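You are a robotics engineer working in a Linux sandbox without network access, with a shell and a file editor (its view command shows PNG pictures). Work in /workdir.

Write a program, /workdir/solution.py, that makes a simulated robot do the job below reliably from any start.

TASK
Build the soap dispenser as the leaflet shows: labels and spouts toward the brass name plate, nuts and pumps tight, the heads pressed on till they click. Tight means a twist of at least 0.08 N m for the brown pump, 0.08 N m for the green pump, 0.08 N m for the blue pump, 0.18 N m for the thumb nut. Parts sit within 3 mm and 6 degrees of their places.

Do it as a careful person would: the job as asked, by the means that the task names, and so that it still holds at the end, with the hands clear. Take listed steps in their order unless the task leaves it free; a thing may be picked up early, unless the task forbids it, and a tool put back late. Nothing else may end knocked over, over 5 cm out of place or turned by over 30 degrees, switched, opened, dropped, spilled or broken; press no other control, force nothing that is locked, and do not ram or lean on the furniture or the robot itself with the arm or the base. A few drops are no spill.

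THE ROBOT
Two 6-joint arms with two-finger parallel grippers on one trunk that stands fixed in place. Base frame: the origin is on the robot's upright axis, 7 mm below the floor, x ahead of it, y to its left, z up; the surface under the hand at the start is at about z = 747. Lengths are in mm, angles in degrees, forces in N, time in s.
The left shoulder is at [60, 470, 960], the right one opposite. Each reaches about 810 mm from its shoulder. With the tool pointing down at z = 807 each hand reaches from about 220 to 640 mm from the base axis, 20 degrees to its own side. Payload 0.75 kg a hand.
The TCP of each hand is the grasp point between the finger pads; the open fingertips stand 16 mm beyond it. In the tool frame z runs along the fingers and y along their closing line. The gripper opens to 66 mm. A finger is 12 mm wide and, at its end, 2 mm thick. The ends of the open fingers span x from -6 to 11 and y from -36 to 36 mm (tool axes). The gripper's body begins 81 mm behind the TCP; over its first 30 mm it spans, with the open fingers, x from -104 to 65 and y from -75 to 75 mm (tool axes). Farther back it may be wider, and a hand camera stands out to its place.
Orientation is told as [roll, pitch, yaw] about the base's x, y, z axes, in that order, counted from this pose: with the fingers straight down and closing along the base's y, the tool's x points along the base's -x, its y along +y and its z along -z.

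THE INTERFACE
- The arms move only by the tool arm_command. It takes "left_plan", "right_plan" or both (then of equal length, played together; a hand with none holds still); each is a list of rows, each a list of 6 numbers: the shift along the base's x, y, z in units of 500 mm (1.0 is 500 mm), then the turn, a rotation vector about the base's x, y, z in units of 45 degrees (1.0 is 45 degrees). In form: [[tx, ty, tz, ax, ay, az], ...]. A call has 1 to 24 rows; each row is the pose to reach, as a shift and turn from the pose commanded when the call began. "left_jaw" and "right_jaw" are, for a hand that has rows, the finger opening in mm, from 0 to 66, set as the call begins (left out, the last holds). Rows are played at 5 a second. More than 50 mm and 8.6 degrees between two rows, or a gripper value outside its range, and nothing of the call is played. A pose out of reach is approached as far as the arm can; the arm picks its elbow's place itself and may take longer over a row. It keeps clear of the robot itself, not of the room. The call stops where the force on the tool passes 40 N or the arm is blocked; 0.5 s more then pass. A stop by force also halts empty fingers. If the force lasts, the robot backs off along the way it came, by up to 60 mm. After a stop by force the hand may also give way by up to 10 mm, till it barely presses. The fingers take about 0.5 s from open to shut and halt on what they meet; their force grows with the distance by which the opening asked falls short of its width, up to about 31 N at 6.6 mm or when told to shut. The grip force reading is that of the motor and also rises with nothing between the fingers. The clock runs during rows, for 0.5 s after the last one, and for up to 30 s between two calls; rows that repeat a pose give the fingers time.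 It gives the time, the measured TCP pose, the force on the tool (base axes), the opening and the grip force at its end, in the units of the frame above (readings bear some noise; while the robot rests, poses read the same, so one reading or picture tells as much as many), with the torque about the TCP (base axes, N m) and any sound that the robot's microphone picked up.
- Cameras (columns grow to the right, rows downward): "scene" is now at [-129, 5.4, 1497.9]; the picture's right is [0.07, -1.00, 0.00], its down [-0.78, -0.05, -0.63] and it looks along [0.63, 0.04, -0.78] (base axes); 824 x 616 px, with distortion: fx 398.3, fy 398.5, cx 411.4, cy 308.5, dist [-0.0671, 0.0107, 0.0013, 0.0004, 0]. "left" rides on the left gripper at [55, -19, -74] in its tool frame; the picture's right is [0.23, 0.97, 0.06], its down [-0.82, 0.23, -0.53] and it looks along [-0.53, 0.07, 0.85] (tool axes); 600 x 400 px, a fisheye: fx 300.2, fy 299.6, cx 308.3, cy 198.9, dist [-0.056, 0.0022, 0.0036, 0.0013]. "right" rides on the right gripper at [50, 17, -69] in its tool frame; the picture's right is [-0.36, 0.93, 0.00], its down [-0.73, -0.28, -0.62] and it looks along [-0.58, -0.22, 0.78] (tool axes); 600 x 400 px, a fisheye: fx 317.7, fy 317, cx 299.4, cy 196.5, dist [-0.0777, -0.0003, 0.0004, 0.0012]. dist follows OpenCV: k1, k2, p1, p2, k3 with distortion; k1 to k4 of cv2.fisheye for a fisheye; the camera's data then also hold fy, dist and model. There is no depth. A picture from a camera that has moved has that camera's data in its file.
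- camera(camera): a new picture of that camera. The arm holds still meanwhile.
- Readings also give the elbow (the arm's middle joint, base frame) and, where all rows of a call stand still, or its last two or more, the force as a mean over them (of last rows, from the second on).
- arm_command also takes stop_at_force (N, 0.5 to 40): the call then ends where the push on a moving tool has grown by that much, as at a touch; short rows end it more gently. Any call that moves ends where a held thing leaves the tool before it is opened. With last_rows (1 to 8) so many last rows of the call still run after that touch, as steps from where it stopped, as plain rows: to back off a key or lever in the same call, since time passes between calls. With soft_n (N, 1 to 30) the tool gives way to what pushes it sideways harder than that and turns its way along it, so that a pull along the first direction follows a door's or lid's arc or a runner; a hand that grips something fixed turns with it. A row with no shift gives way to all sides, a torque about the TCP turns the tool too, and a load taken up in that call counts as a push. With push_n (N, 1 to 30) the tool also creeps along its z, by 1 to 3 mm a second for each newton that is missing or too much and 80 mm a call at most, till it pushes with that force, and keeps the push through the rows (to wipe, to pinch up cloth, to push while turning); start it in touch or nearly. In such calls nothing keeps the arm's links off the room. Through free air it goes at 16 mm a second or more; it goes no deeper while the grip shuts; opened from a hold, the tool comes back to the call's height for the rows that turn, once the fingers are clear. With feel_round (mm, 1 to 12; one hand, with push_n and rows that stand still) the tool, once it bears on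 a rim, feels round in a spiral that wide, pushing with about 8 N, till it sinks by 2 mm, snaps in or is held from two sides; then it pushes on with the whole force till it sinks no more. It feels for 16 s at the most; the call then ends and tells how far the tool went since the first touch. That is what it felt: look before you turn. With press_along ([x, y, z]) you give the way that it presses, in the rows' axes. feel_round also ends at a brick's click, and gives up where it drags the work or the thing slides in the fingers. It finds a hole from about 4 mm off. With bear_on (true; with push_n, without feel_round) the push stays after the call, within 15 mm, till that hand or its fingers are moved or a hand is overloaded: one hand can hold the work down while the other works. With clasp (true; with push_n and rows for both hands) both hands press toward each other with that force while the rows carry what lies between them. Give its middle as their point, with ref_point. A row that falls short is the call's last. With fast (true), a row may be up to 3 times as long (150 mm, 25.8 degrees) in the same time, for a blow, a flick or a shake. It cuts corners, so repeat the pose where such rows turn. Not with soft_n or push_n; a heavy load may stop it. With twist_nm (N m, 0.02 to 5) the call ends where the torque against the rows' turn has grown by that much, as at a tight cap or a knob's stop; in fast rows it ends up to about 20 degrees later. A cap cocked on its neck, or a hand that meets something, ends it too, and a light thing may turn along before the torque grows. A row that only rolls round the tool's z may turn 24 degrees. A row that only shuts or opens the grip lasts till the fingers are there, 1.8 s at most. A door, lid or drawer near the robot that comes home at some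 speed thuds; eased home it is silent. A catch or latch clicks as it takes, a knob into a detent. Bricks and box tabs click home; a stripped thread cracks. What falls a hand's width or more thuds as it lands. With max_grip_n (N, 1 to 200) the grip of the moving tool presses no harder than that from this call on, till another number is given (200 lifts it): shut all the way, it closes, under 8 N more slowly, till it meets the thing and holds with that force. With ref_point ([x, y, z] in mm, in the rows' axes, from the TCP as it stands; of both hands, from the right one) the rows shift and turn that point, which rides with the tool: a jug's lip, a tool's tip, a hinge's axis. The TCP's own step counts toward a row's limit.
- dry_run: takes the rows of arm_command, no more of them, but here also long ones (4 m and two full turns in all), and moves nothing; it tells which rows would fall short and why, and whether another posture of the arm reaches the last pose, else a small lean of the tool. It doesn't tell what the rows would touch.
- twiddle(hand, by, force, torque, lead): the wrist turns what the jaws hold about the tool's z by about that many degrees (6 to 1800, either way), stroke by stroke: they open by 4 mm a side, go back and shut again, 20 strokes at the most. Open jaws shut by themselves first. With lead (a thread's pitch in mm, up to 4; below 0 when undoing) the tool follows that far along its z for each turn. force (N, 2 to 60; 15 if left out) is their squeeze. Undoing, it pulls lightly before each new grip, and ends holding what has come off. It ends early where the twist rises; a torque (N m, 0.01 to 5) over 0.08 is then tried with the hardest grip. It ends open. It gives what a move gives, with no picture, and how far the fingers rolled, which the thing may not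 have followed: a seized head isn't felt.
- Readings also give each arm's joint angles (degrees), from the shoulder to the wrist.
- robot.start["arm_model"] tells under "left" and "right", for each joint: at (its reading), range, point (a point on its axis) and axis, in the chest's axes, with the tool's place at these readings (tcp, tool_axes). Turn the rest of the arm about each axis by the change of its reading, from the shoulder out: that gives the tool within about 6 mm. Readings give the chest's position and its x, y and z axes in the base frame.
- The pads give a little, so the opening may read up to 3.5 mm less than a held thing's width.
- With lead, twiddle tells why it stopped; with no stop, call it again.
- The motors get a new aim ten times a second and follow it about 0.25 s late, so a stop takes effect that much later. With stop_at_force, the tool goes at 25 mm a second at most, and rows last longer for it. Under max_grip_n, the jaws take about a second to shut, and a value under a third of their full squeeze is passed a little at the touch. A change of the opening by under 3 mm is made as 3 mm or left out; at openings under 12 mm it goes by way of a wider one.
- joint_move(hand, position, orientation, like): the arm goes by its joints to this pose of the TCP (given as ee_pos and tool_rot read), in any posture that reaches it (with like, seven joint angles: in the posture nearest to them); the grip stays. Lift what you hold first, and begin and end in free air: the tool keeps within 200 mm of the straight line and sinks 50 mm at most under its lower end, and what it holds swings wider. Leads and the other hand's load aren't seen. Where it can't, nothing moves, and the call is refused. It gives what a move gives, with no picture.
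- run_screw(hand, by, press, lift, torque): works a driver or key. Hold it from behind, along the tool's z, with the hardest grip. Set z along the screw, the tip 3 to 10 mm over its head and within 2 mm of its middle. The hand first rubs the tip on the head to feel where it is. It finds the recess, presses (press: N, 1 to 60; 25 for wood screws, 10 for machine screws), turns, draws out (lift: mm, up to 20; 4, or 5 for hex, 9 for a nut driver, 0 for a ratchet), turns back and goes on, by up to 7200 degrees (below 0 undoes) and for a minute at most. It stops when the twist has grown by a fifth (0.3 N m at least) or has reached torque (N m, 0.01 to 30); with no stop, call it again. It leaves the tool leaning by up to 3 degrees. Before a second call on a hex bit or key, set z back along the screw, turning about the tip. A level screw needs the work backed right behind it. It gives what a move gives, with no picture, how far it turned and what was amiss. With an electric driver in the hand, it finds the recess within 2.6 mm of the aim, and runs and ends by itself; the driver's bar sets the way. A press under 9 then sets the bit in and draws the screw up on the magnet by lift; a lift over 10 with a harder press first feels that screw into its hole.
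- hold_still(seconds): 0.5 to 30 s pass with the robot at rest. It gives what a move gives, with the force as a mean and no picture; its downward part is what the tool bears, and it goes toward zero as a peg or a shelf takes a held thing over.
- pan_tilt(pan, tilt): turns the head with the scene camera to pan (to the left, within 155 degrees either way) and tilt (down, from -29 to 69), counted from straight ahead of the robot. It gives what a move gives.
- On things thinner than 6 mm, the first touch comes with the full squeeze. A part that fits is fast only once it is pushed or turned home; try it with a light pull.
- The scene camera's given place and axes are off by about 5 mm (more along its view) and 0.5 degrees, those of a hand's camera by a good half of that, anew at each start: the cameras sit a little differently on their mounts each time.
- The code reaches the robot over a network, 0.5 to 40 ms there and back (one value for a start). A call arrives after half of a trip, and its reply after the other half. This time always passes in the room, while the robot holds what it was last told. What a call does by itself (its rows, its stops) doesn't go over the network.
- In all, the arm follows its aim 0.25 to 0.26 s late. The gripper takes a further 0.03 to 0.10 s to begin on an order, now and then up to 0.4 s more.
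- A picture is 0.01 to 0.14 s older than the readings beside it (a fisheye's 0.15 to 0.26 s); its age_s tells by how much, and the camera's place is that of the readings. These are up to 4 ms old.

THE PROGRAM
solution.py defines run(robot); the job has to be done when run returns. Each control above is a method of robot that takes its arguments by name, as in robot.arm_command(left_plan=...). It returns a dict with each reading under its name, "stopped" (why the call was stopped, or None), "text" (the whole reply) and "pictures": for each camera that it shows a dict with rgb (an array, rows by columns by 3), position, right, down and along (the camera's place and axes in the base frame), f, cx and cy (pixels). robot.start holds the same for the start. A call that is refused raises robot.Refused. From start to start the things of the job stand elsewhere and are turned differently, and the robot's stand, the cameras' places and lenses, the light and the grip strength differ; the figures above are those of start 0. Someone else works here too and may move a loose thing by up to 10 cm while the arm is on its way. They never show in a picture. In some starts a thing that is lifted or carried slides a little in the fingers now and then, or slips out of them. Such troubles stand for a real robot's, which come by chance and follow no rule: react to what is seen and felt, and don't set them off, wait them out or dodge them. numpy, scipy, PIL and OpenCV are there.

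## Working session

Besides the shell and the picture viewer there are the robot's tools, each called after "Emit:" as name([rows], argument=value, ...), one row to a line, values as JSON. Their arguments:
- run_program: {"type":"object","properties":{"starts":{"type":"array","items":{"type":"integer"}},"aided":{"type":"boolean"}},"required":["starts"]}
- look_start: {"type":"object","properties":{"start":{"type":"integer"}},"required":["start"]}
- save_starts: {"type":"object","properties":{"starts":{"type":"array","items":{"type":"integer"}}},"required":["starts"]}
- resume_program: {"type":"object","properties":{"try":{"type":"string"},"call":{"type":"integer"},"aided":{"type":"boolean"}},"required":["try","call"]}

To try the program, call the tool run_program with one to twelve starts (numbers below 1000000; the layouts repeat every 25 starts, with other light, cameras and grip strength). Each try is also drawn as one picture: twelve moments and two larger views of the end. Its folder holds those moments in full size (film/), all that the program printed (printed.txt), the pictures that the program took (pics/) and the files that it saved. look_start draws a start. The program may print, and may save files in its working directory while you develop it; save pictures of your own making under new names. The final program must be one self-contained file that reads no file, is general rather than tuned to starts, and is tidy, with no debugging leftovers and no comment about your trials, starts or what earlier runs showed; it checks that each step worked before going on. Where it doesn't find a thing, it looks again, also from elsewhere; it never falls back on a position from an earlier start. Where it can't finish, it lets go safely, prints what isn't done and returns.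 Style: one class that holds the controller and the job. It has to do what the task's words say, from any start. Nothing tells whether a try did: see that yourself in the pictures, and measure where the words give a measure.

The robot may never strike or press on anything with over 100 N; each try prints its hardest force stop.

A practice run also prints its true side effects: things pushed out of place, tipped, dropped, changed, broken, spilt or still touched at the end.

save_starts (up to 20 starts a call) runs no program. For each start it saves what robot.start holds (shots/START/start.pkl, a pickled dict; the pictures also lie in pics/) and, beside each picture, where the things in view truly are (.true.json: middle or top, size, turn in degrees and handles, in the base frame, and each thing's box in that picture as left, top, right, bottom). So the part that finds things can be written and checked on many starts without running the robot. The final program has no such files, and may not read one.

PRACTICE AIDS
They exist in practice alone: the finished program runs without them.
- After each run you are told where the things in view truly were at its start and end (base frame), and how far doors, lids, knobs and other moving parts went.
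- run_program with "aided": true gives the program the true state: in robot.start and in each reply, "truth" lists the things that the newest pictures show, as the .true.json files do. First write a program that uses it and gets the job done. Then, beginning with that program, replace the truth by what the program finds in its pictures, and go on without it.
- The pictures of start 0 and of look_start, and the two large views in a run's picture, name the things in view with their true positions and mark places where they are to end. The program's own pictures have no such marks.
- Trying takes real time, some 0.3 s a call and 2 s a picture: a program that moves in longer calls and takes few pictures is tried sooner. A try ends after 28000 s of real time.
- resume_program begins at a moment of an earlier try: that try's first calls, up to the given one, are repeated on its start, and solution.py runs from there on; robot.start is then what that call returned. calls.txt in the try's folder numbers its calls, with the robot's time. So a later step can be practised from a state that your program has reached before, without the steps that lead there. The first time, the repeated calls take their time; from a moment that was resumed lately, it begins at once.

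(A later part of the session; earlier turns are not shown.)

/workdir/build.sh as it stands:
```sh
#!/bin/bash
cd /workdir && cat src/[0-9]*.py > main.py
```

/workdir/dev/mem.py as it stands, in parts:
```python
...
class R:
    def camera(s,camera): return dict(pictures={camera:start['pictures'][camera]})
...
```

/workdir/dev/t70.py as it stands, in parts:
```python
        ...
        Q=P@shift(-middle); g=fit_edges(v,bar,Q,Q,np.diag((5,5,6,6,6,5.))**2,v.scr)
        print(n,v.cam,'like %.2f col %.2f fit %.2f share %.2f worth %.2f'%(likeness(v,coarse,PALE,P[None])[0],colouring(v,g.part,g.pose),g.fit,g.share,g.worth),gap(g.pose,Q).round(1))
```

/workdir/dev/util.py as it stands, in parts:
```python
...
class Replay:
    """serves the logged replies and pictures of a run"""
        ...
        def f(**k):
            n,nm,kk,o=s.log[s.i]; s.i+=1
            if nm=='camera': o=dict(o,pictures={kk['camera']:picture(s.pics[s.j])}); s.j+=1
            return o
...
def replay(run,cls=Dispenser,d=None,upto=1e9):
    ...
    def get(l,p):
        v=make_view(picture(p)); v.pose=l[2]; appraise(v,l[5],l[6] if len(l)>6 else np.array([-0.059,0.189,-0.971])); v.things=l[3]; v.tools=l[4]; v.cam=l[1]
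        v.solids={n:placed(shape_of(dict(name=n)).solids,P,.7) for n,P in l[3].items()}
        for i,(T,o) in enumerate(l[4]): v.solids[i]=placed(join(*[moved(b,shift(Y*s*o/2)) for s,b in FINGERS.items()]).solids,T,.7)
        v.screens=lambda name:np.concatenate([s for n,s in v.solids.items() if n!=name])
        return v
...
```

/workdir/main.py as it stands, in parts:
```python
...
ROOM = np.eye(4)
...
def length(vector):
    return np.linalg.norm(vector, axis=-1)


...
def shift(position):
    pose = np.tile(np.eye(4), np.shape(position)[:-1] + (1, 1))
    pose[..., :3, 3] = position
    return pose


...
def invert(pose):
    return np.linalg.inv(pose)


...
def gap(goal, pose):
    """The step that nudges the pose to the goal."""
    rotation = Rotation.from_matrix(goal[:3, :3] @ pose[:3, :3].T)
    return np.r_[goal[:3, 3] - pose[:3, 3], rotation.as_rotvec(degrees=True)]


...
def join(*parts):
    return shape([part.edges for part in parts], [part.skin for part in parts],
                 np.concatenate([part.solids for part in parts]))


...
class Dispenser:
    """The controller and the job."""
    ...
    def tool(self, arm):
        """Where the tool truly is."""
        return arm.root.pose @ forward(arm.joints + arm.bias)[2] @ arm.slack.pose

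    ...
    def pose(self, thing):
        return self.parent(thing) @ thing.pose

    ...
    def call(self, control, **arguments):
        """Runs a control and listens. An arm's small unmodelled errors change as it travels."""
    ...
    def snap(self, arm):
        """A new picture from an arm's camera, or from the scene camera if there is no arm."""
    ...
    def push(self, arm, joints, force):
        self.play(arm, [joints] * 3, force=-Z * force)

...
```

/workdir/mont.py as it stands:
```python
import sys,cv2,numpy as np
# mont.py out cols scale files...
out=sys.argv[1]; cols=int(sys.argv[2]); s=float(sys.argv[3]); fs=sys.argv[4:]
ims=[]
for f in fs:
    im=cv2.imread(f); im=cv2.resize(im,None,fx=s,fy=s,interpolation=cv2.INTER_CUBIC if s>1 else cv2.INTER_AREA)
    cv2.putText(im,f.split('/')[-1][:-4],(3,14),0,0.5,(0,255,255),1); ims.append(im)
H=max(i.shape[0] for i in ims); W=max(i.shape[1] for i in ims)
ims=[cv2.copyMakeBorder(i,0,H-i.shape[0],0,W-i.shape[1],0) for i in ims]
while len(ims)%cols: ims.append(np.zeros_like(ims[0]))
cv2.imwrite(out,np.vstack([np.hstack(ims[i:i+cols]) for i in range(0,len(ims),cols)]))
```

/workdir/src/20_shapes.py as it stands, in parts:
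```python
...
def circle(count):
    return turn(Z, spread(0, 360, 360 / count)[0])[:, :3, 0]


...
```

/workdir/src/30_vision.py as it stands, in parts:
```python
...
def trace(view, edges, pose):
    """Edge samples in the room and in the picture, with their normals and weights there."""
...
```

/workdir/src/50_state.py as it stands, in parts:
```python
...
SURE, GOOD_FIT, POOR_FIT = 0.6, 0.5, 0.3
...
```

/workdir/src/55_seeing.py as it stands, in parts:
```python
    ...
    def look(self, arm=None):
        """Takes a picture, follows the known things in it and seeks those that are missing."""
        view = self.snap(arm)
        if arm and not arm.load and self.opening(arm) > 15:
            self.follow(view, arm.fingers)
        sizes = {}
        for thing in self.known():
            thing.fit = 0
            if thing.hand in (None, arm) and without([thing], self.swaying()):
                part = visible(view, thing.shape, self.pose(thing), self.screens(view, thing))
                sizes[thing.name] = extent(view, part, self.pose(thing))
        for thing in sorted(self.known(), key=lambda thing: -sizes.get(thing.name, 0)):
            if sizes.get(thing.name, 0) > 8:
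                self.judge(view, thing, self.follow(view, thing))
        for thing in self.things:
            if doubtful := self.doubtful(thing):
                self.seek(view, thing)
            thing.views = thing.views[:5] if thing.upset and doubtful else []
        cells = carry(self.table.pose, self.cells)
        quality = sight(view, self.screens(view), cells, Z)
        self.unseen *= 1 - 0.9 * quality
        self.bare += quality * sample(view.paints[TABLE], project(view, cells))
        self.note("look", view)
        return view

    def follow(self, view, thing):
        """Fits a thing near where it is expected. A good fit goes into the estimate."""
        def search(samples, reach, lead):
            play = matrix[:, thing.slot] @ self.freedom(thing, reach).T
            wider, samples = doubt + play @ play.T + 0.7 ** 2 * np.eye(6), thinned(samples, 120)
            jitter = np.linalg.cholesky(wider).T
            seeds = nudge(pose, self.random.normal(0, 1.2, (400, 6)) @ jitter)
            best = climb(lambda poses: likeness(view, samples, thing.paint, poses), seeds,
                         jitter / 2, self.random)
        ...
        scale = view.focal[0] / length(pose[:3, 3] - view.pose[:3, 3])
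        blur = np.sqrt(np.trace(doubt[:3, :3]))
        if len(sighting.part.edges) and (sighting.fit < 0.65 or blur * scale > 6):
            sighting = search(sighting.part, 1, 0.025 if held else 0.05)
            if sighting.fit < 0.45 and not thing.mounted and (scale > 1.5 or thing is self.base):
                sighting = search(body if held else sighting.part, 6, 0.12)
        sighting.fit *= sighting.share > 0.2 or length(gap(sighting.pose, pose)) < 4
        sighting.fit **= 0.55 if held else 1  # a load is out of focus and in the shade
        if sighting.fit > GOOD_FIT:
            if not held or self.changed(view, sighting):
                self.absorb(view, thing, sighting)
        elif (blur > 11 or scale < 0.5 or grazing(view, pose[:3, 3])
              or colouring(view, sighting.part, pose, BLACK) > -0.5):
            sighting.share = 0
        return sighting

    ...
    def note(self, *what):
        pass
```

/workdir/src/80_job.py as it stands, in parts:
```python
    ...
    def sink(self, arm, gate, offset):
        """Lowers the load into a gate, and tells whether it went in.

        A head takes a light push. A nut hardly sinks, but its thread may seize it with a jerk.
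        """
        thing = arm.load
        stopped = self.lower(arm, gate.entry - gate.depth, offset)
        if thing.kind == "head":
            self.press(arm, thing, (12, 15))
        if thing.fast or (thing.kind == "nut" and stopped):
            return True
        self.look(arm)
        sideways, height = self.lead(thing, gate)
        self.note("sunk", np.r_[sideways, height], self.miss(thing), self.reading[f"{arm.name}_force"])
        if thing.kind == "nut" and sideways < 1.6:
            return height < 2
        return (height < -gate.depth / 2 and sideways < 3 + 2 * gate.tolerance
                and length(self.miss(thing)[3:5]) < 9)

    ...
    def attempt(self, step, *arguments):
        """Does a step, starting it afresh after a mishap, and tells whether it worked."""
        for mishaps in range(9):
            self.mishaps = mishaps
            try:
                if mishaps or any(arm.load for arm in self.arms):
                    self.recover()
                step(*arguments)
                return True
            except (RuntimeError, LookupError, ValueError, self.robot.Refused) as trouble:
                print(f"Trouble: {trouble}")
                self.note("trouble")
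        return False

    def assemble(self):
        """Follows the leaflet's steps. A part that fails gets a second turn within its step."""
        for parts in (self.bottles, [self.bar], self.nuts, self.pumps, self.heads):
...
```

View /workdir/v/a.png

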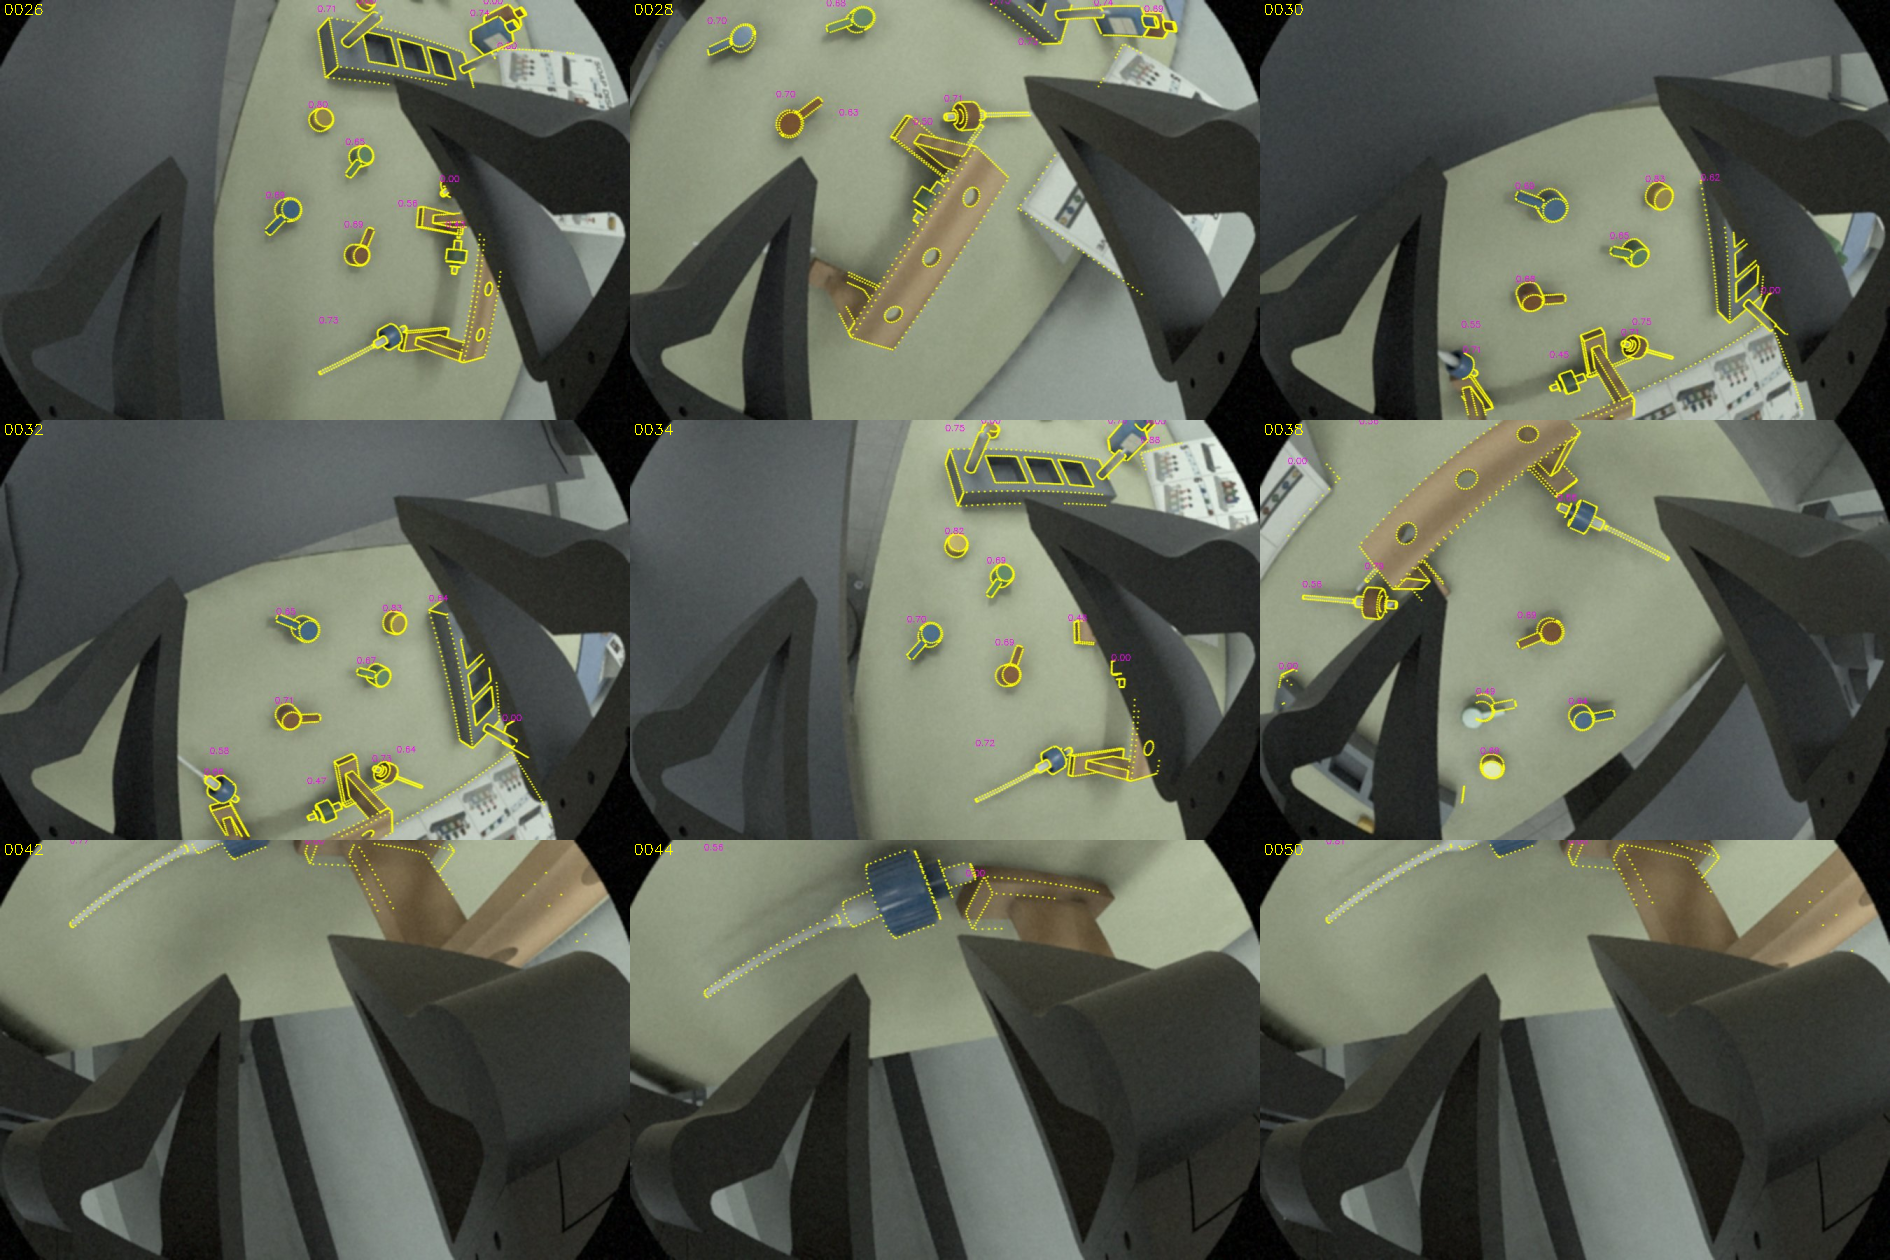

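```bash
cd /workdir && export OMP_NUM_THREADS=1; grep -H "jump \(left\|right\)" runs/0[4-6]*/dev.txt | tr -s ' ' | sed 's/runs.//; s/.dev.txt//' | awk '{k=$1; sub(/:.*/,"",k); if(c[k]++<3) print}' | cut -c1-110; ls runs/0[4-6]*/dev.txt | wc -l; cat > dev/t91.py <<'E'
from util import *
class R(Dispenser):
    def follow(s,v,t):
        a=v.arm
        if a and not hasattr(a,'c0'): a.c0=a.camera.pose.copy()
        g=Dispenser.follow(s,v,t)
        if t.kind=='fingers' and a.name in ARM: print(s.robot.n,a.name,'fit %.2f share %.2f'%(g.fit,g.share),gap(a.camera.pose,a.c0),np.sqrt(np.diag(s.covariance)[a.camera.slot]),gap(a.c0@invert(v.pose)@g.pose,ROOM))
        if t.kind=='fingers' and s.robot.n in SHOW:
            im=cv2.resize((255*(v.image[...,::-1]/255)**.6).astype(np.uint8),None,fx=1.5,fy=1.5)
            for P,c in ((v.pose@invert(a.c0),(0,0,255)),(g.pose,(0,255,255))):
                for p in trace(v,g.part.edges,P)[1]: cv2.circle(im,tuple((p*1.5).astype(int)),1,c,-1)
            cv2.imwrite(f'/workdir/v/f{s.robot.n}.png',im)
        return g
ARM=sys.argv[2]; SHOW=list(map(int,sys.argv[4:])); replay(sys.argv[1],R,upto=int(sys.argv[3]))
E
python dev/t91.py 060_start216 right 90 26 28 38 42; python mont.py v/a.png 2 1 v/f26.png v/f28.png v/f38.png v/f42.png; grep -n "def fit_edges" -B42 -A36 src/30_vision.py | cut -d- -f2-; grep -n "FINGERS\b.*=" -B8 -A8 src/20_shapes.py
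```

```text
044_start83:[15] jump left [152.21 1.96 1.31 -5.8 0.42 -0.53 -1.1 ]
044_start83:[21] jump left [80.13 0.41 -3.61 -3.52 0.34 -0.19 -0.9 ]
044_start83:[121] jump left [20.46 -1.42 0.39 -2.5 0.02 -0.28 -0.89]
045_start107:[8] jump left [26.62 5.94 1.01 -3.11 -0.54 -2.12 -0.18]
045_start107:[11] jump left [65.5 -0.36 -0.37 2.77 -1.54 -0.35 -0.31]
047_start136:[41] jump right [94.1 -0.43 1.01 4.19 0.4 1.69 -1.45]
047_start136:[84] jump right [88.52 -1.08 0.29 5.95 0.08 -0.68 1.28]
047_start136:[88] jump right [56.09 -0.45 -2.2 4.38 -0.72 -0.18 0.95]
057_start196:[7] jump left [ 47.22 1.55 0.82 -11.95 -0.75 2.31 0.41]
057_start196:[9] jump left [88.31 -0.47 1.47 3.31 0.72 -0.95 -0.37]
057_start196:[11] jump left [23.14 -0.35 0.05 1.7 0.22 -0.71 -0.35]
060_start216:[26] jump right [45.84 7.87 5.38 -6.62 1.67 0.44 1.69]
060_start216:[42] jump right [190.64 -2.69 -0.92 -4.08 -0.25 -1.4 -2.86]
060_start216:[44] jump right [48.75 -1.4 -0.89 -2.03 -0.3 -0.87 -1.93]
110
26 right fit 0.51 share 0.66 [ 6.51 -4.39 -7.43 -0.35 -1.7   0.67] [0.31 0.5  0.44 0.17 0.18 0.24] [-8.31  8.88 17.19  0.6   3.94 -1.75]
28 right fit 0.45 share 0.00 [ 6.42 -4.43 -7.5  -0.36 -1.63  0.65] [0.3  0.5  0.44 0.17 0.18 0.24] [-1.74  4.03 11.4  -1.1   0.25 -0.95]
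30 right fit 0.37 share 0.00 [ 5.97 -4.16 -7.81 -0.23 -1.26  0.76] [0.28 0.46 0.42 0.15 0.15 0.23] [-2.6   3.81 11.36 -1.64  0.8  -2.73]
32 right fit 0.37 share 0.00 [ 5.59 -3.65 -7.94 -0.11 -0.99  0.92] [0.26 0.45 0.4  0.14 0.13 0.22] [-2.73  3.51 10.56 -1.86  1.18 -3.6 ]
34 right fit 0.38 share 0.00 [ 5.38 -3.45 -7.82 -0.09 -0.87  1.02] [0.26 0.43 0.39 0.13 0.12 0.22] [-4.61  4.36  9.04 -0.21  1.57 -1.63]
38 right fit 0.43 share 0.00 [ 5.35 -3.38 -7.78 -0.06 -0.88  1.04] [0.26 0.43 0.39 0.13 0.11 0.22] [-1.1   3.66  9.73 -1.03  0.31 -0.97]
42 right fit 0.43 share 0.00 [ 5.23 -2.89 -7.55  0.08 -0.87  1.21] [0.25 0.38 0.37 0.1  0.1  0.21] [-1.99  0.96 11.25 -1.43  1.23 -2.91]
44 right fit 0.40 share 0.00 [ 5.1  -2.85 -7.53  0.12 -0.84  1.23] [0.25 0.38 0.37 0.1  0.1  0.21] [-2.22  1.03 11.26 -1.28  3.64 -2.65]
50 right fit 0.55 share 0.89 [ 3.5  -3.16 -9.86 -0.1  -0.75 -0.17] [0.21 0.28 0.31 0.09 0.09 0.16] [-0.96 -0.08 13.58  0.76  0.14  1.82]
53 right fit 0.54 share 0.89 [  3.01  -3.26 -10.46  -0.2   -0.7   -0.71] [0.19 0.24 0.3  0.08 0.09 0.14] [-0.97  0.76 11.98  0.72  0.15  1.99]
55 right fit 0.56 share 0.89 [  2.75  -3.29 -10.61  -0.24  -0.69  -1.  ] [0.17 0.21 0.27 0.07 0.08 0.12] [-0.79  1.05 11.58  0.68  0.13  2.14]
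62 right fit 0.51 share 0.89 [  2.64  -3.43 -10.96  -0.31  -0.65  -1.24] [0.16 0.19 0.26 0.07 0.08 0.11] [-1.1   1.21 12.07  0.53  0.25  1.95]
65 right fit 0.57 share 0.88 [  2.55  -3.5  -11.1   -0.35  -0.63  -1.4 ] [0.15 0.18 0.24 0.06 0.07 0.1 ] [-0.95  1.25 11.96  0.61  0.41  2.03]
67 right fit 0.55 share 0.89 [  2.44  -3.52 -11.19  -0.37  -0.59  -1.49] [0.14 0.16 0.23 0.06 0.07 0.1 ] [-0.87  1.27 11.77  0.51  0.24  1.96]
73 right fit 0.57 share 0.88 [  2.37  -3.52 -11.24  -0.37  -0.57  -1.57] [0.13 0.16 0.23 0.06 0.07 0.09] [-0.84  1.25 11.67  0.55  0.23  1.99]
75 right fit 0.54 share 0.90 [  2.36  -3.62 -11.36  -0.41  -0.56  -1.66] [0.13 0.15 0.22 0.05 0.06 0.09] [-0.97  1.29 12.1   0.7   0.42  2.27]
77 right fit 0.57 share 0.89 [  2.32  -3.66 -11.42  -0.44  -0.54  -1.73] [0.12 0.14 0.21 0.05 0.06 0.08] [-0.93  1.27 11.96  0.61  0.35  2.12]
84 right fit 0.56 share 0.89 [  2.29  -3.68 -11.47  -0.45  -0.52  -1.77] [0.12 0.14 0.21 0.05 0.06 0.08] [-0.9   1.25 11.91  0.57  0.23  2.08]
86 right fit 0.56 share 0.89 [  2.24  -3.7  -11.52  -0.46  -0.5   -1.8 ] [0.12 0.13 0.2  0.05 0.06 0.08] [-0.88  1.24 11.93  0.54  0.21  2.04]
88 right fit 0.55 share 0.89 [  2.21  -3.72 -11.54  -0.48  -0.49  -1.83] [0.11 0.13 0.2  0.05 0.06 0.07] [-0.85  1.24 11.89  0.57  0.23  2.06]
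    one, other = (view.paints[paint][cells(view, pixels + np.stack([-v, u], -1) * side)]
                  for side in (-2.5, 2.5))
    return (0.3 * colouring(view, body, poses)
            + np.sum(span * (0.5 * edges + 0.1 * abs(one - other)), -1) / (span.sum(-1) + 1e-9))


def colouring(view, body, poses, paint=None):
    """The mean evidence for the skin's own paints, or for another one."""
    area = footprint(body.skin, carry(invert(poses), view.pose[:3, 3])[..., None, :])
    where = cells(view, project(view, carry(poses, body.skin[:, :3])))
    evidence = view.paints[(paint or body.skin[:, 7].astype(int), *where)]
    return np.sum(area * evidence, -1) / (area.sum(-1) + 1e-12)


def climb(score, poses, jitter, random, own_axes=False):
    """Improves the best of the poses by random steps, which the jitter matrix shapes."""
    scores = score(poses)
    for count, scale in zip((24, 16, 10, 6, 4, 3, 2, 2, 1), np.geomspace(1, 0.08, 9)):
        poses = poses[np.argsort(-scores)[:count]]
        steps = random.normal(0, scale, (len(poses), 12 + 80 // count, 6)) @ jitter
        steps[:, 0] = 0
        trials = poses[:, None] @ nudge(ROOM, steps) if own_axes else nudge(poses[:, None], steps)
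        scores = score(trials)
        poses, scores = trials[np.arange(len(poses)), scores.argmax(1)], scores.max(1)
    return poses[0]


def edge_pull(view, edges, pose, reach):
    """What the edges tell about a step of their body, allowing for the model's own errors."""
    points, pixels, normals, weight = trace(view, edges, pose)
    offsets, sure = match(view, pixels, normals, reach)
    rates = slopes(view, points, pixels, normals, pose[:3, 3])
    weighted = rates.T * weight * sure / (0.6 * reach) ** 2
    ray = points.mean(0) - view.pose[:3, 3]
    size = 2 * length(points - points.mean(0)).mean() + 1
    errors = np.diag(np.repeat([0.1 + length(ray) / 1000, 10 / size], 3) ** 2)
    errors[:3, :3] += np.outer(ray, ray) * (0.5 * length(ray) / view.focal[0] / size) ** 2
    lever = leverage(ROOM, shift(points.mean(0)), pose[:3, 3])
    damping = np.linalg.inv(np.eye(6) + weighted @ rates @ lever @ errors @ lever.T)
    return damping @ weighted @ rates, damping @ weighted @ offsets


241:def fit_edges(view, body, pose, expected, doubt, screens, credit=0):
    """Draws a pose onto the picture's edges, held loosely to the expected one."""
    part = visible(view, body, pose, screens)
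    if extent(view, part, pose) > 5:
        for reach in (2.5, 2, 1.5, 1.2, 1, 1, 1):
            weights, force = edge_pull(view, part.edges, pose, reach)
            pose = nudge(pose, np.linalg.solve(np.eye(6) + doubt @ weights,
                                               doubt @ force + gap(expected, pose)))
        part = visible(view, body, pose, screens)
    fit, seen = agreement(view, part, pose, credit), share(view, part, body, pose)
    return Record(pose=pose, part=part, fit=fit, share=seen,
                  worth=fit * min(0.5 + seen, 1) * min(0.6 + extent(view, part, pose) / 100, 1))


def extent(view, body, pose):
    """The length of the edges in the picture, in stretches of four pixels."""
    return trace(view, body.edges, pose)[3].sum()


def agreement(view, body, pose, credit):
    """Near 1 where the visible samples find their edges and, beyond the credit, their colour."""
    _, pixels, normals, weight = trace(view, body.edges, pose)
    if weight.sum() < 5:
        return 0
    across = np.c_[normals[:, 1] ** 2 - normals[:, 0] ** 2, -2 * normals.prod(-1)]
    aligned = np.sum(unit(view.grain[cells(view, pixels)]) * across, -1) > 0.5
    edges = np.average(match(view, pixels, normals, 0.8)[1] * aligned, weights=weight)
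    return edges * np.clip(0.6 + colouring(view, body, pose), credit, 1)


def share(view, part, whole, pose):
    """How much of the side that faces the camera is in sight."""
    eye = carry(invert(pose), view.pose[:3, 3])
    return footprint(part.skin, eye).sum() / (footprint(whole.skin, eye).sum() + 1e-12)


def marking(view, thing, pose, screens):
224-
225-
226-def make_leaflet():
227-    board = moved(block((-210, 0, 0), (210, 2, 303), PALE, kind=SILHOUETTE), turn(X, -29.2))
228-    return join(board, shape(solids=block((-205, 140, 0), (205, 190, 230), PALE).solids))
229-
230-
231-POCKETS, POSTS = (-62, 0, 62), (-116, 116)
232:FINGERS = {side: finger(side) for side in (-1, 1)}
233-TABLE_TOP = solid([Z], [-1.5 * Z]).solids
234-DECK = block((-400, -620, -66), (177, 620, 0), BLACK).solids
235-BAR_REST = join(*[block((x, -62, -14), (x + 70, 62, -5), WOOD) for x in (-100, 30)]).solids
236-STAND_PLACE = block((-103, -45, 0), (103, 45, 110), WOOD).solids
237-FINISHED = block((-135, -39, 0), (135, 39, 160), SLATE).solids
```

View /workdir/v/a.png

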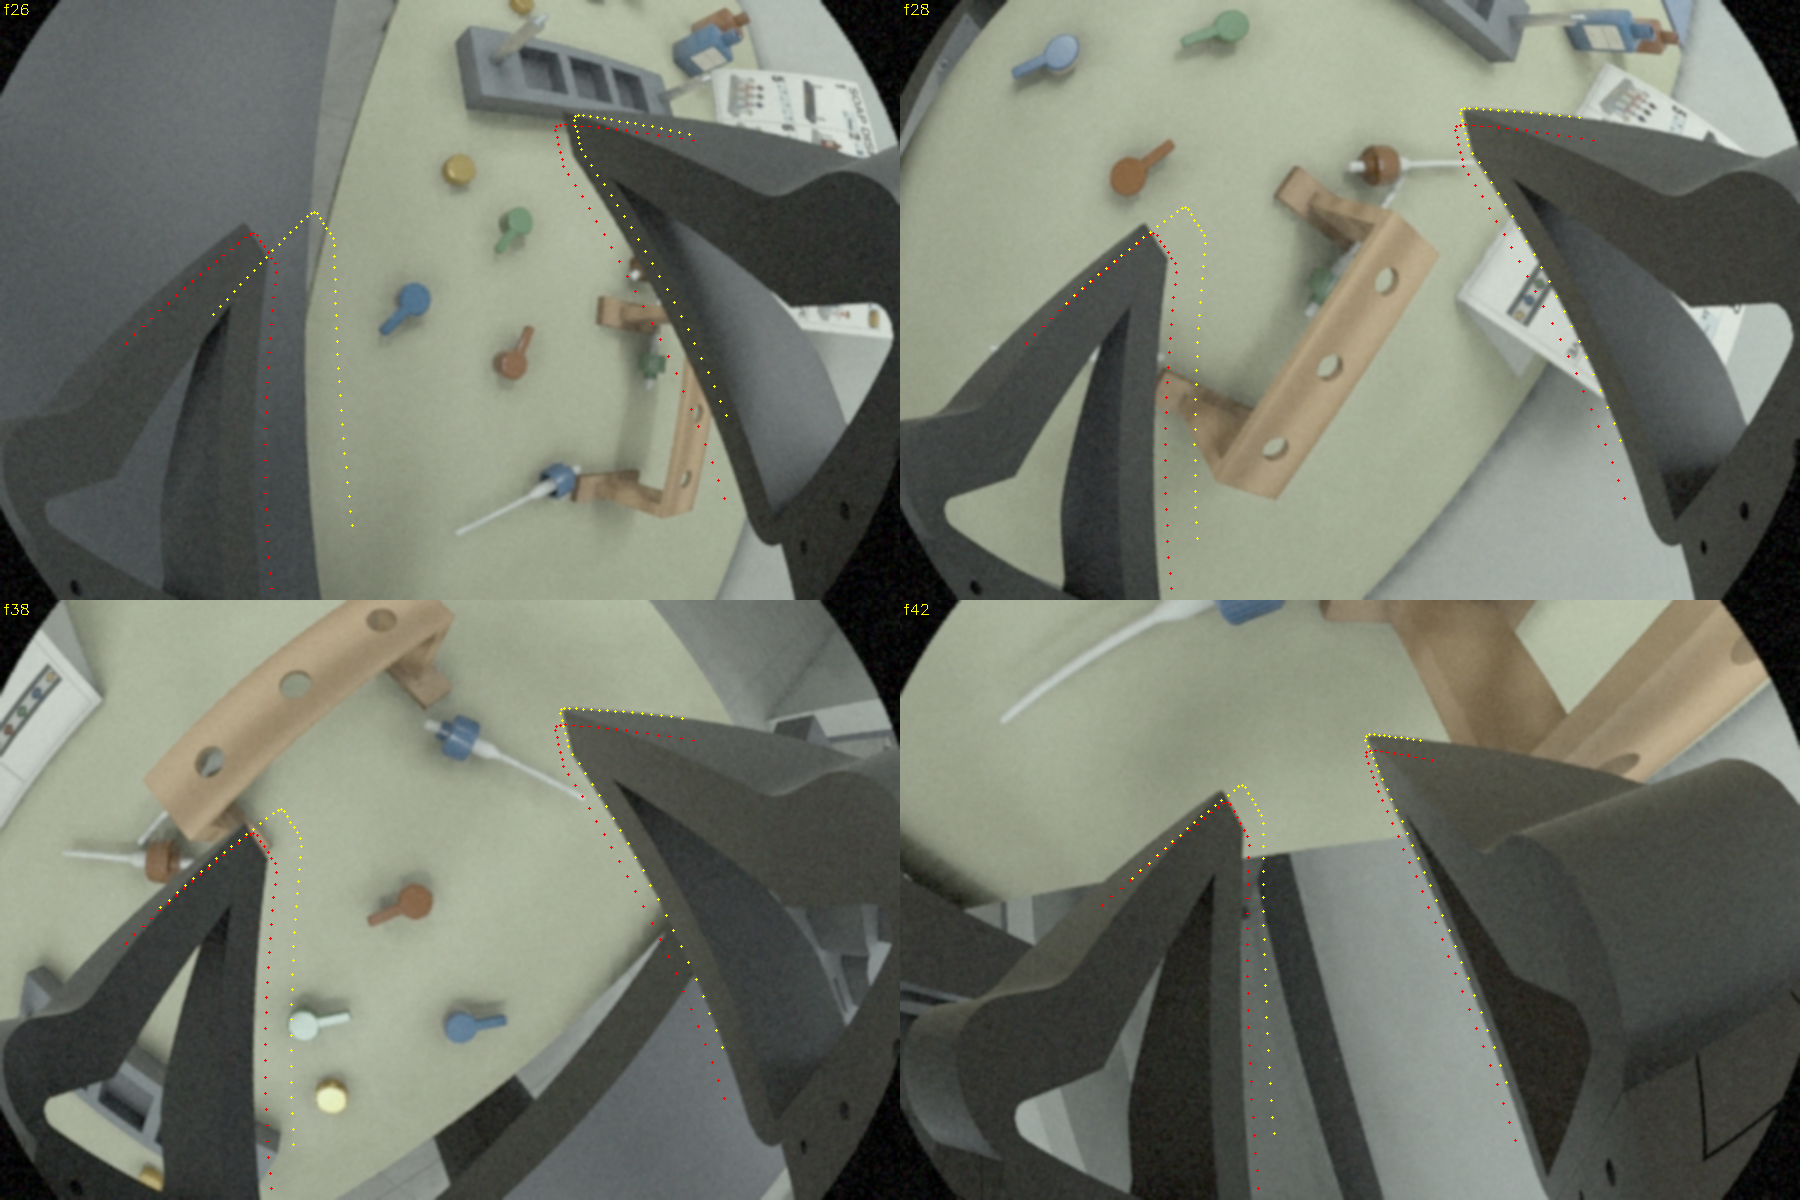

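```bash
cd /workdir && export OMP_NUM_THREADS=1; grep -n "^GOOD_FIT\|^SURE\|POOR_FIT.*=" src/*.py; cat > dev/t92.py <<'E'
from util import *
from copy import deepcopy
runs=sorted(f.split('/')[-2] for f in glob.glob('/workdir/runs/0[4-6]*/start.pkl') if os.path.exists(f[:-9]+'log.pkl'))
seen=set(); runs=[r for r in runs[::-1] if not (r.split('_')[1] in seen or seen.add(r.split('_')[1])) or r=='057_start196']
for run in runs[int(sys.argv[1])::2]:
    try:
        r=Replay(run); d=Dispenser(r); C=d.covariance.copy(); c0=[a.camera.pose.copy() for a in d.arms]; out={'left':[],'right':[]}
        if len(r.pics)<sum(l[1]=='camera' for l in r.log): continue
        while r.i<len(r.log) and min(map(len,out.values()))<5:
            n,nm,k,o=r.log[r.i]
            if nm!='camera': d.call(nm); continue
            if k['camera']!='scene' and len(out[k['camera']])>=5: r.camera(); continue
            a={a.name:a for a in d.arms}.get(k['camera']); v=d.snap(a)
            if a:
                i=a.name=='right'; g=d.follow(v,a.fingers); out[a.name].append(np.r_[g.fit,gap(c0[i]@invert(v.pose)@d.tool(a),ROOM)])
                d.covariance=C.copy(); a.camera.pose=c0[i].copy()
        for k,v in out.items():
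            v=np.array(v); m=np.median(v[:,1:],0)
            print(run,k,m.round(1),' '.join('%.2f/%.1f'%(x[0],length(x[1:4]-m[:3])) for x in v),flush=True)
    except Exception as e: print(run,repr(e))
E
(timeout 560 python dev/t92.py 0 > /tmp/a.txt 2>&1 & timeout 560 python dev/t92.py 1 > /tmp/b.txt 2>&1; wait); cat /tmp/a.txt /tmp/b.txt | tr -s ' ' > /tmp/fing.txt; wc -l /tmp/fing.txt; head -8 /tmp/fing.txt; python - <<'E'
import re,numpy as np
A=np.array([list(map(float,x)) for x in re.findall(r'(\d\.\d\d)/([\d.]+)',open('/tmp/fing.txt').read())])
for lo in np.arange(.3,1,.05):
    e=A[(A[:,0]>=lo)&(A[:,0]<lo+.05),1]
    if len(e): print('%.2f'%lo,len(e),np.percentile(e,[50,90]).round(1),np.sort(e)[-5:])
B=[[float(x) for x in re.findall(r'(\d\.\d\d)/',l)] for l in open('/tmp/fing.txt')]
print('best of five',np.sort([max(b) for b in B if b])[:10])
E
```

```text
src/50_state.py:6:SURE, GOOD_FIT, POOR_FIT = 0.6, 0.5, 0.3
132 /tmp/fing.txt
060_start234 left [-0.8 1.8 2.5 -0.1 -0.1 0.4] 0.76/0.1 0.80/0.1 0.88/0.0 0.86/0.0 0.67/0.1
060_start234 right [ 1.6 2.9 -0.3 -0. -0.1 0.2] 0.83/0.0 0.77/0.1 0.91/0.1 0.85/0.0 0.81/0.0
060_start222 left [-0.9 1.7 -2.3 0.3 0.1 -0.2] 0.81/0.0 0.85/0.0 0.90/0.0 0.90/0.0 0.82/0.0
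060_start222 right [-0.2 -0.5 2.3 0.1 -0. -0.1] 0.91/0.0 0.89/0.0 0.87/0.0 0.85/0.0 0.81/0.0
060_start220 left [ 4.6 -0.3 -0.1 0.1 0.2 0.2] 0.82/0.0 0.89/0.1 0.74/0.1 0.85/0.0 0.77/0.1
060_start220 right [ 1. 0.9 0.5 0. -0. -0.1] 0.80/0.1 0.79/0.0 0.89/0.0 0.83/0.1 0.86/0.1
060_start218 left [ 1.9 -1.9 -0.3 0.4 0.1 0.4] 0.90/0.0 0.86/0.0 0.77/0.1 0.87/0.0 0.84/0.0
060_start218 right [ 1.9 -2.5 4.3 0. 0.1 0.1] 0.77/0.1 0.85/0.0 0.86/0.1 0.91/0.0 0.92/0.0
0.45 2 [5.5 6.1] [4.7 6.3]
0.50 3 [6.8 8.6] [0.1 6.8 9. ]
0.60 1 [0.1 0.1] [0.1]
0.65 10 [0.1 1.1] [0.1 0.3 0.7 0.7 5.1]
0.70 34 [0.1 0.3] [0.3 0.3 0.9 7.5 7.7]
0.75 71 [0.1 0.1] [0.2 0.2 0.3 0.3 0.3]
0.80 160 [0.  0.1] [0.2 0.2 0.2 0.3 0.3]
0.85 254 [0.  0.1] [0.2 0.2 0.2 0.2 0.2]
0.90 125 [0.  0.1] [0.1 0.1 0.1 0.1 0.2]
best of five [0.82 0.83 0.83 0.84 0.85 0.85 0.85 0.86 0.86 0.86]
```

```bash
cd /workdir && export OMP_NUM_THREADS=1; grep "/[4-9]\.[0-9]" /tmp/fing.txt; sed -n 1,12p src/50_state.py; ./e <<'E'
sub('src/50_state.py','SURE, GOOD_FIT, POOR_FIT = 0.6, 0.5, 0.3','SURE, GOOD_FIT, POOR_FIT = 0.6, 0.5, 0.3\nFINGER_FIT = 0.78  # higher, since dark edges of the room can pass for a finger')
sub('src/55_seeing.py','self.follow(view, arm.fingers)','self.follow(view, arm.fingers, FINGER_FIT)')
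sub('src/55_seeing.py','def follow(self, view, thing):','def follow(self, view, thing, needed=GOOD_FIT):')
sub('src/55_seeing.py','''        if sighting.fit > GOOD_FIT:
            if not held''','''        if sighting.fit > needed:
            if not held''')
sub('src/80_job.py','''            return height < 2
''','''            bar_top = self.pose(self.bar) @ shift(6 * Z)
            return (invert(bar_top) @ self.pose(thing))[2, 3] < gate.entry - 0.3
''')
sub('src/80_job.py','''        A head takes a light push. A nut hardly sinks, but its thread may seize it with a jerk.
''','''        A head takes a light push. A nut hardly sinks, which shows best against the bar, and
        its thread may seize it with a jerk.
''')
sub('src/80_job.py','''        for mishaps in range(9):
            self.mishaps = mishaps
''','''        searches = 0
        for mishaps in range(9):
            self.mishaps = mishaps
''')
sub('src/80_job.py','''                self.note("trouble")
''','''                self.note("trouble")
                searches += isinstance(trouble, LookupError)
            if searches > 1:
                break
''')
E
./build.sh; sed -i 's/def follow(s,v,t):/def follow(s,v,t,*k):/; s/Dispenser.follow(s,v,t)/Dispenser.follow(s,v,t,*k)/' dev/t91.py; python dev/t91.py 060_start216 right 60; ./lg 060_start218 400 450 | grep -v "seek\|checkpoint" | cut -c1-130;  ./lg 060_start218 572 600 | cut -c1-150
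```

```text
057_start196 left [-5.5 2.5 5. -0.1 -0.1 -0. ] 0.69/5.1 0.82/0.1 0.89/0.0 0.88/0.1 0.89/0.0
053_start154 left [-6.9 0.6 7.6 0.1 -0.2 0.1] 0.70/7.7 0.86/0.0 0.89/0.0 0.72/0.2 0.77/0.1
049_start150 right [-4.1 -1. 7.3 0. -0. -0.3] 0.90/0.0 0.84/0.1 0.70/7.5 0.86/0.0 0.90/0.0
047_start136 right [ 2.3 -2.2 -3.5 0. 0.1 -0.1] 0.67/0.0 0.45/4.7 0.89/0.1 0.54/6.8 0.80/0.0
060_start216 right [ 4.8 1.2 -3.9 -0.2 0.3 0. ] 0.45/6.3 0.89/0.1 0.71/0.0 0.76/0.0 0.74/0.9
047_start137 left [ 7.1 -0.1 -5.6 -0. -0.1 0. ] 0.82/0.0 0.81/0.0 0.50/9.0 0.80/0.0 0.90/0.0


COLOURS = dict(brown=BROWN, green=GREEN, blue=BLUE)
SLACK = np.array([0.8, 0.8, 0.8, 0.15, 0.15, 0.15])
CELL, RANGE, STROKE, GYRATION, HOVER = 15, 260, 158, 81, 6
SURE, GOOD_FIT, POOR_FIT = 0.6, 0.5, 0.3


class Dispenser:
    """The controller and the job."""

    def __init__(self, robot):
26 right fit 0.52 share 0.00 [0. 0. 0. 0. 0. 0.] [2.5  2.5  3.   0.35 0.35 0.35] [-3.91  4.77 10.42  0.5   2.34 -0.12]
28 right fit 0.89 share 0.40 [-4.45 -1.06  4.22  0.18 -0.27 -0.02] [0.24 0.27 0.26 0.13 0.14 0.12] [ 6.84 -0.63 -4.4  -0.09  0.55  0.21]
30 right fit 0.71 share 0.00 [-4.41 -1.04  4.27  0.19 -0.3  -0.01] [0.23 0.26 0.25 0.12 0.12 0.12] [ 4.82  1.25 -4.   -0.24  0.35  0.01]
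32 right fit 0.77 share 0.00 [-4.41 -1.05  4.26  0.17 -0.29 -0.01] [0.22 0.25 0.25 0.12 0.11 0.12] [ 4.8   1.25 -3.97 -0.22  0.33  0.01]
34 right fit 0.68 share 0.00 [-4.41 -1.01  4.29  0.2  -0.3  -0.01] [0.22 0.25 0.24 0.11 0.11 0.12] [ 4.75  1.28 -3.96 -0.19  0.25  0.06]
38 right fit 0.82 share 0.40 [-4.43 -0.95  4.3   0.23 -0.3   0.01] [0.16 0.19 0.18 0.09 0.09 0.09] [ 4.81  1.21 -4.01 -0.28  0.33 -0.02]
42 right fit 0.84 share 0.45 [-4.41 -0.96  4.28  0.24 -0.32  0.02] [0.14 0.15 0.15 0.07 0.07 0.08] [ 4.78  1.26 -3.91 -0.21  0.11 -0.06]
44 right fit 0.87 share 0.45 [-4.38 -1.03  4.25  0.17 -0.33  0.01] [0.12 0.14 0.14 0.06 0.06 0.08] [ 4.79  1.21 -3.94 -0.2   0.13 -0.08]
50 right fit 0.83 share 0.45 [-4.41 -0.98  4.22  0.21 -0.31  0.02] [0.11 0.13 0.13 0.06 0.06 0.07] [ 4.75  1.23 -3.83 -0.17  0.14 -0.03]
53 right fit 0.89 share 0.45 [-4.42 -1.02  4.21  0.18 -0.31  0.02] [0.1  0.12 0.12 0.06 0.06 0.07] [ 4.8   1.23 -3.97 -0.18  0.16 -0.05]
55 right fit 0.86 share 0.45 [-4.42 -1.02  4.19  0.18 -0.3   0.01] [0.1  0.11 0.11 0.05 0.06 0.07] [ 4.75  1.24 -3.83 -0.16  0.1   0.01]
[401] left base:74 bar:86 1N:79
[401] line [1.57 1.16] [-1.15 0.39 14.78 0.35 0.42 0.11]
[401] truly [-0.63 -2.11 15.5 1. -0.35]
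[403] left base:73 bar:89 1N:81
[403] line [1.7 1.32] [-1.37 0.21 14.94 0.31 0.59 0.3 ]
[403] truly [-0.63 -2.11 15.5 2. -0.35]
[405] left base:74 bar:88 1N:80
[405] line [1.67 1.32] [-1.47 0.5 14.68 0.47 0.47 0.28]
[405] truly [-0.63 -2.11 15.5 2. -0.35]
[407] left base:74 bar:89 1N:79
[407] line [1.61 1.23] [-1.48 0.58 14.57 0.5 0.39 0.23]
[407] truly [-0.63 -2.12 15.5 2. -0.35]
[410] left base:59 bar:90 1N:79
[410] sunk [1.87 0.02] [-0.14 -1.64 13.2 -0.51 -0.68 -0.25] [4.9, -4.2, 7.8]
[410] truly [ 1.78 -0.63 13.5 1. -0.34]
[411] pulled [-5.27 -2.75 9.12 -0.03 -0.56 -1.39] [2.3, -3.9, -6.3]
[412] left base:74 bar:91 1N:79
[413] left base:73 bar:92 1N:79
[413] line [12.31 9.53] [-5.2 -4.5 22.41 -0.53 -1.27 -1.63]
[413] truly [ 3.3 -7.17 22.49 1. -1.34]
[415] left base:74 bar:92 1N:79
[415] line [8.46 7.81] [-3.15 -1.86 21.63 -0.24 -0.46 -1.2 ]
[415] truly [ 0.84 -4.53 22.5 1. -1.33]
[417] left base:75 bar:91 1N:79
[417] line [0.47 4.46] [ 2.04 0.86 18.91 0.03 -0. -0.11]
[417] truly [-0.69 2. 19.5 1. -0.33]
[419] left base:44 bar:89 1N:79
[419] sunk [4.4 1.11] [ 3.74 -0.67 14.26 -0.65 -0.15 0.32] [-2.2, 2.7, 5.4]
[419] truly [ 1.49 2.52 14.51 0. -0.33]
[420] pulled [-0.17 0.37 6.09 0.31 0.3 0.31] [0.8, -2.3, -6.5]
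[421] left base:67 bar:90 1N:79
Trouble: the lock bar won't go in
[421] TROUBLE mount < install
[425] jump lock bar [70.44 2.81 -0.9 12.25 -5.44 24.59 0.26]
[425] left base:47 bar:81 rB:43 gB:44 bB:74 gH:63 1N:81
[427] left bar:81 rB:43 gB:38 bB:73 gH:63 1N:78
[429] left lf:80 base:57 st:57 bar:58 rB:63 gB:64 bB:63 gH:44 2N:81
[429] seated lock bar [ 0.46 -0.24 12.43 -6. 25.98 -0.13] 58 91
[429] truly [ 0.77 3.69 12.51 26. -0.81]
[429] move lock bar right 3.9 [370.93 -88.42 854.67] 40 26.8 [ 0. 0. 50.]
[434] right base:45 bar:84 gB:77 bB:56 gH:72
[436] odd green bottle 21
[436] right base:39 bar:62 rB:65 gB:80 bB:78 gH:68
[440] gripped lock bar 39.1 [-0.06 -0.56 -0.26 0.03 0.05 -0.17]
[441] pulled [-0.21 -0.22 16.56 0.28 -0.21 -0.07] [4.5, 4.7, -5.2]
[442] right base:22 bar:75 rB:39 gB:50 bB:53 gH:68
[446] jump lock bar [71.11 -0.24 0.19 19.57 -8.5 23.78 0.15]
[446] right base:48 bar:86 rB:70 gB:87 bB:17 gH:72
Trouble: the lock bar hangs on a post
[446] TROUBLE draw_back < pick < fetch < mount < install
[449] right base:54 bar:85 rB:69 gB:79 bB:47 gH:72
[574] right rH:72 2N:65
[577] gripped second nut 24.3 [ 0.53 0.28 -1.13 0.06 0.1 -0.15]
[581] right rH:71 2N:86
[584] right lf:78 base:73 bar:85 rB:73 gB:86 bB:52 rP:72 gP:65 bP:88 gH:66 bH:59 2N:84
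[586] right lf:78 base:75 bar:85 rB:74 gB:48 rP:80 gP:61 bP:81 gH:69 bH:57 2N:84
[586] line [ 1.48 20.6 ] [ 1.34 0.62 29.1 0.09 -0.39 -0.11]
[586] truly [ 0.11 1.2 29.2 1. 0. ]
[588] right lf:80 base:73 bar:86 rB:70 gB:45 rP:79 gP:67 bP:89 gH:71 bH:57 2N:84
[588] line [1.02 9.34] [-1.01 -0.17 17.84 0.02 0.08 0.23]
[588] truly [ 0.67 -0.96 18.19 0. -0. ]
[590] right lf:81 base:73 bar:86 rB:64 gB:52 rP:79 bP:87 gH:69 bH:54 2N:86
[590] line [1.33 1.96] [-1.18 -0.63 10.46 -0.22 0.13 0.04]
[590] truly [ 0.69 -0.95 10.19 0. -0. ]
[591] arm_command stopped: stopped in row 2 (right hand): the force on the tool passed its limit at 40 N (the readings are from after the stop)
Trouble: the right arm was stopped: stopped in row 2 (right hand): the force on the tool passed its limit at 40 N (the readings are from after the sto
[591] TROUBLE swing < trim < line_up < mount < install
[591] checkpoint trouble591
[594] right lf:78 base:81 bar:89 rB:84 gB:85 bB:90 rP:76 gP:63 bP:77 gH:71 bH:63 2N:82
[597] right lf:91 base:52 st:63 bP:27 2N:84
```

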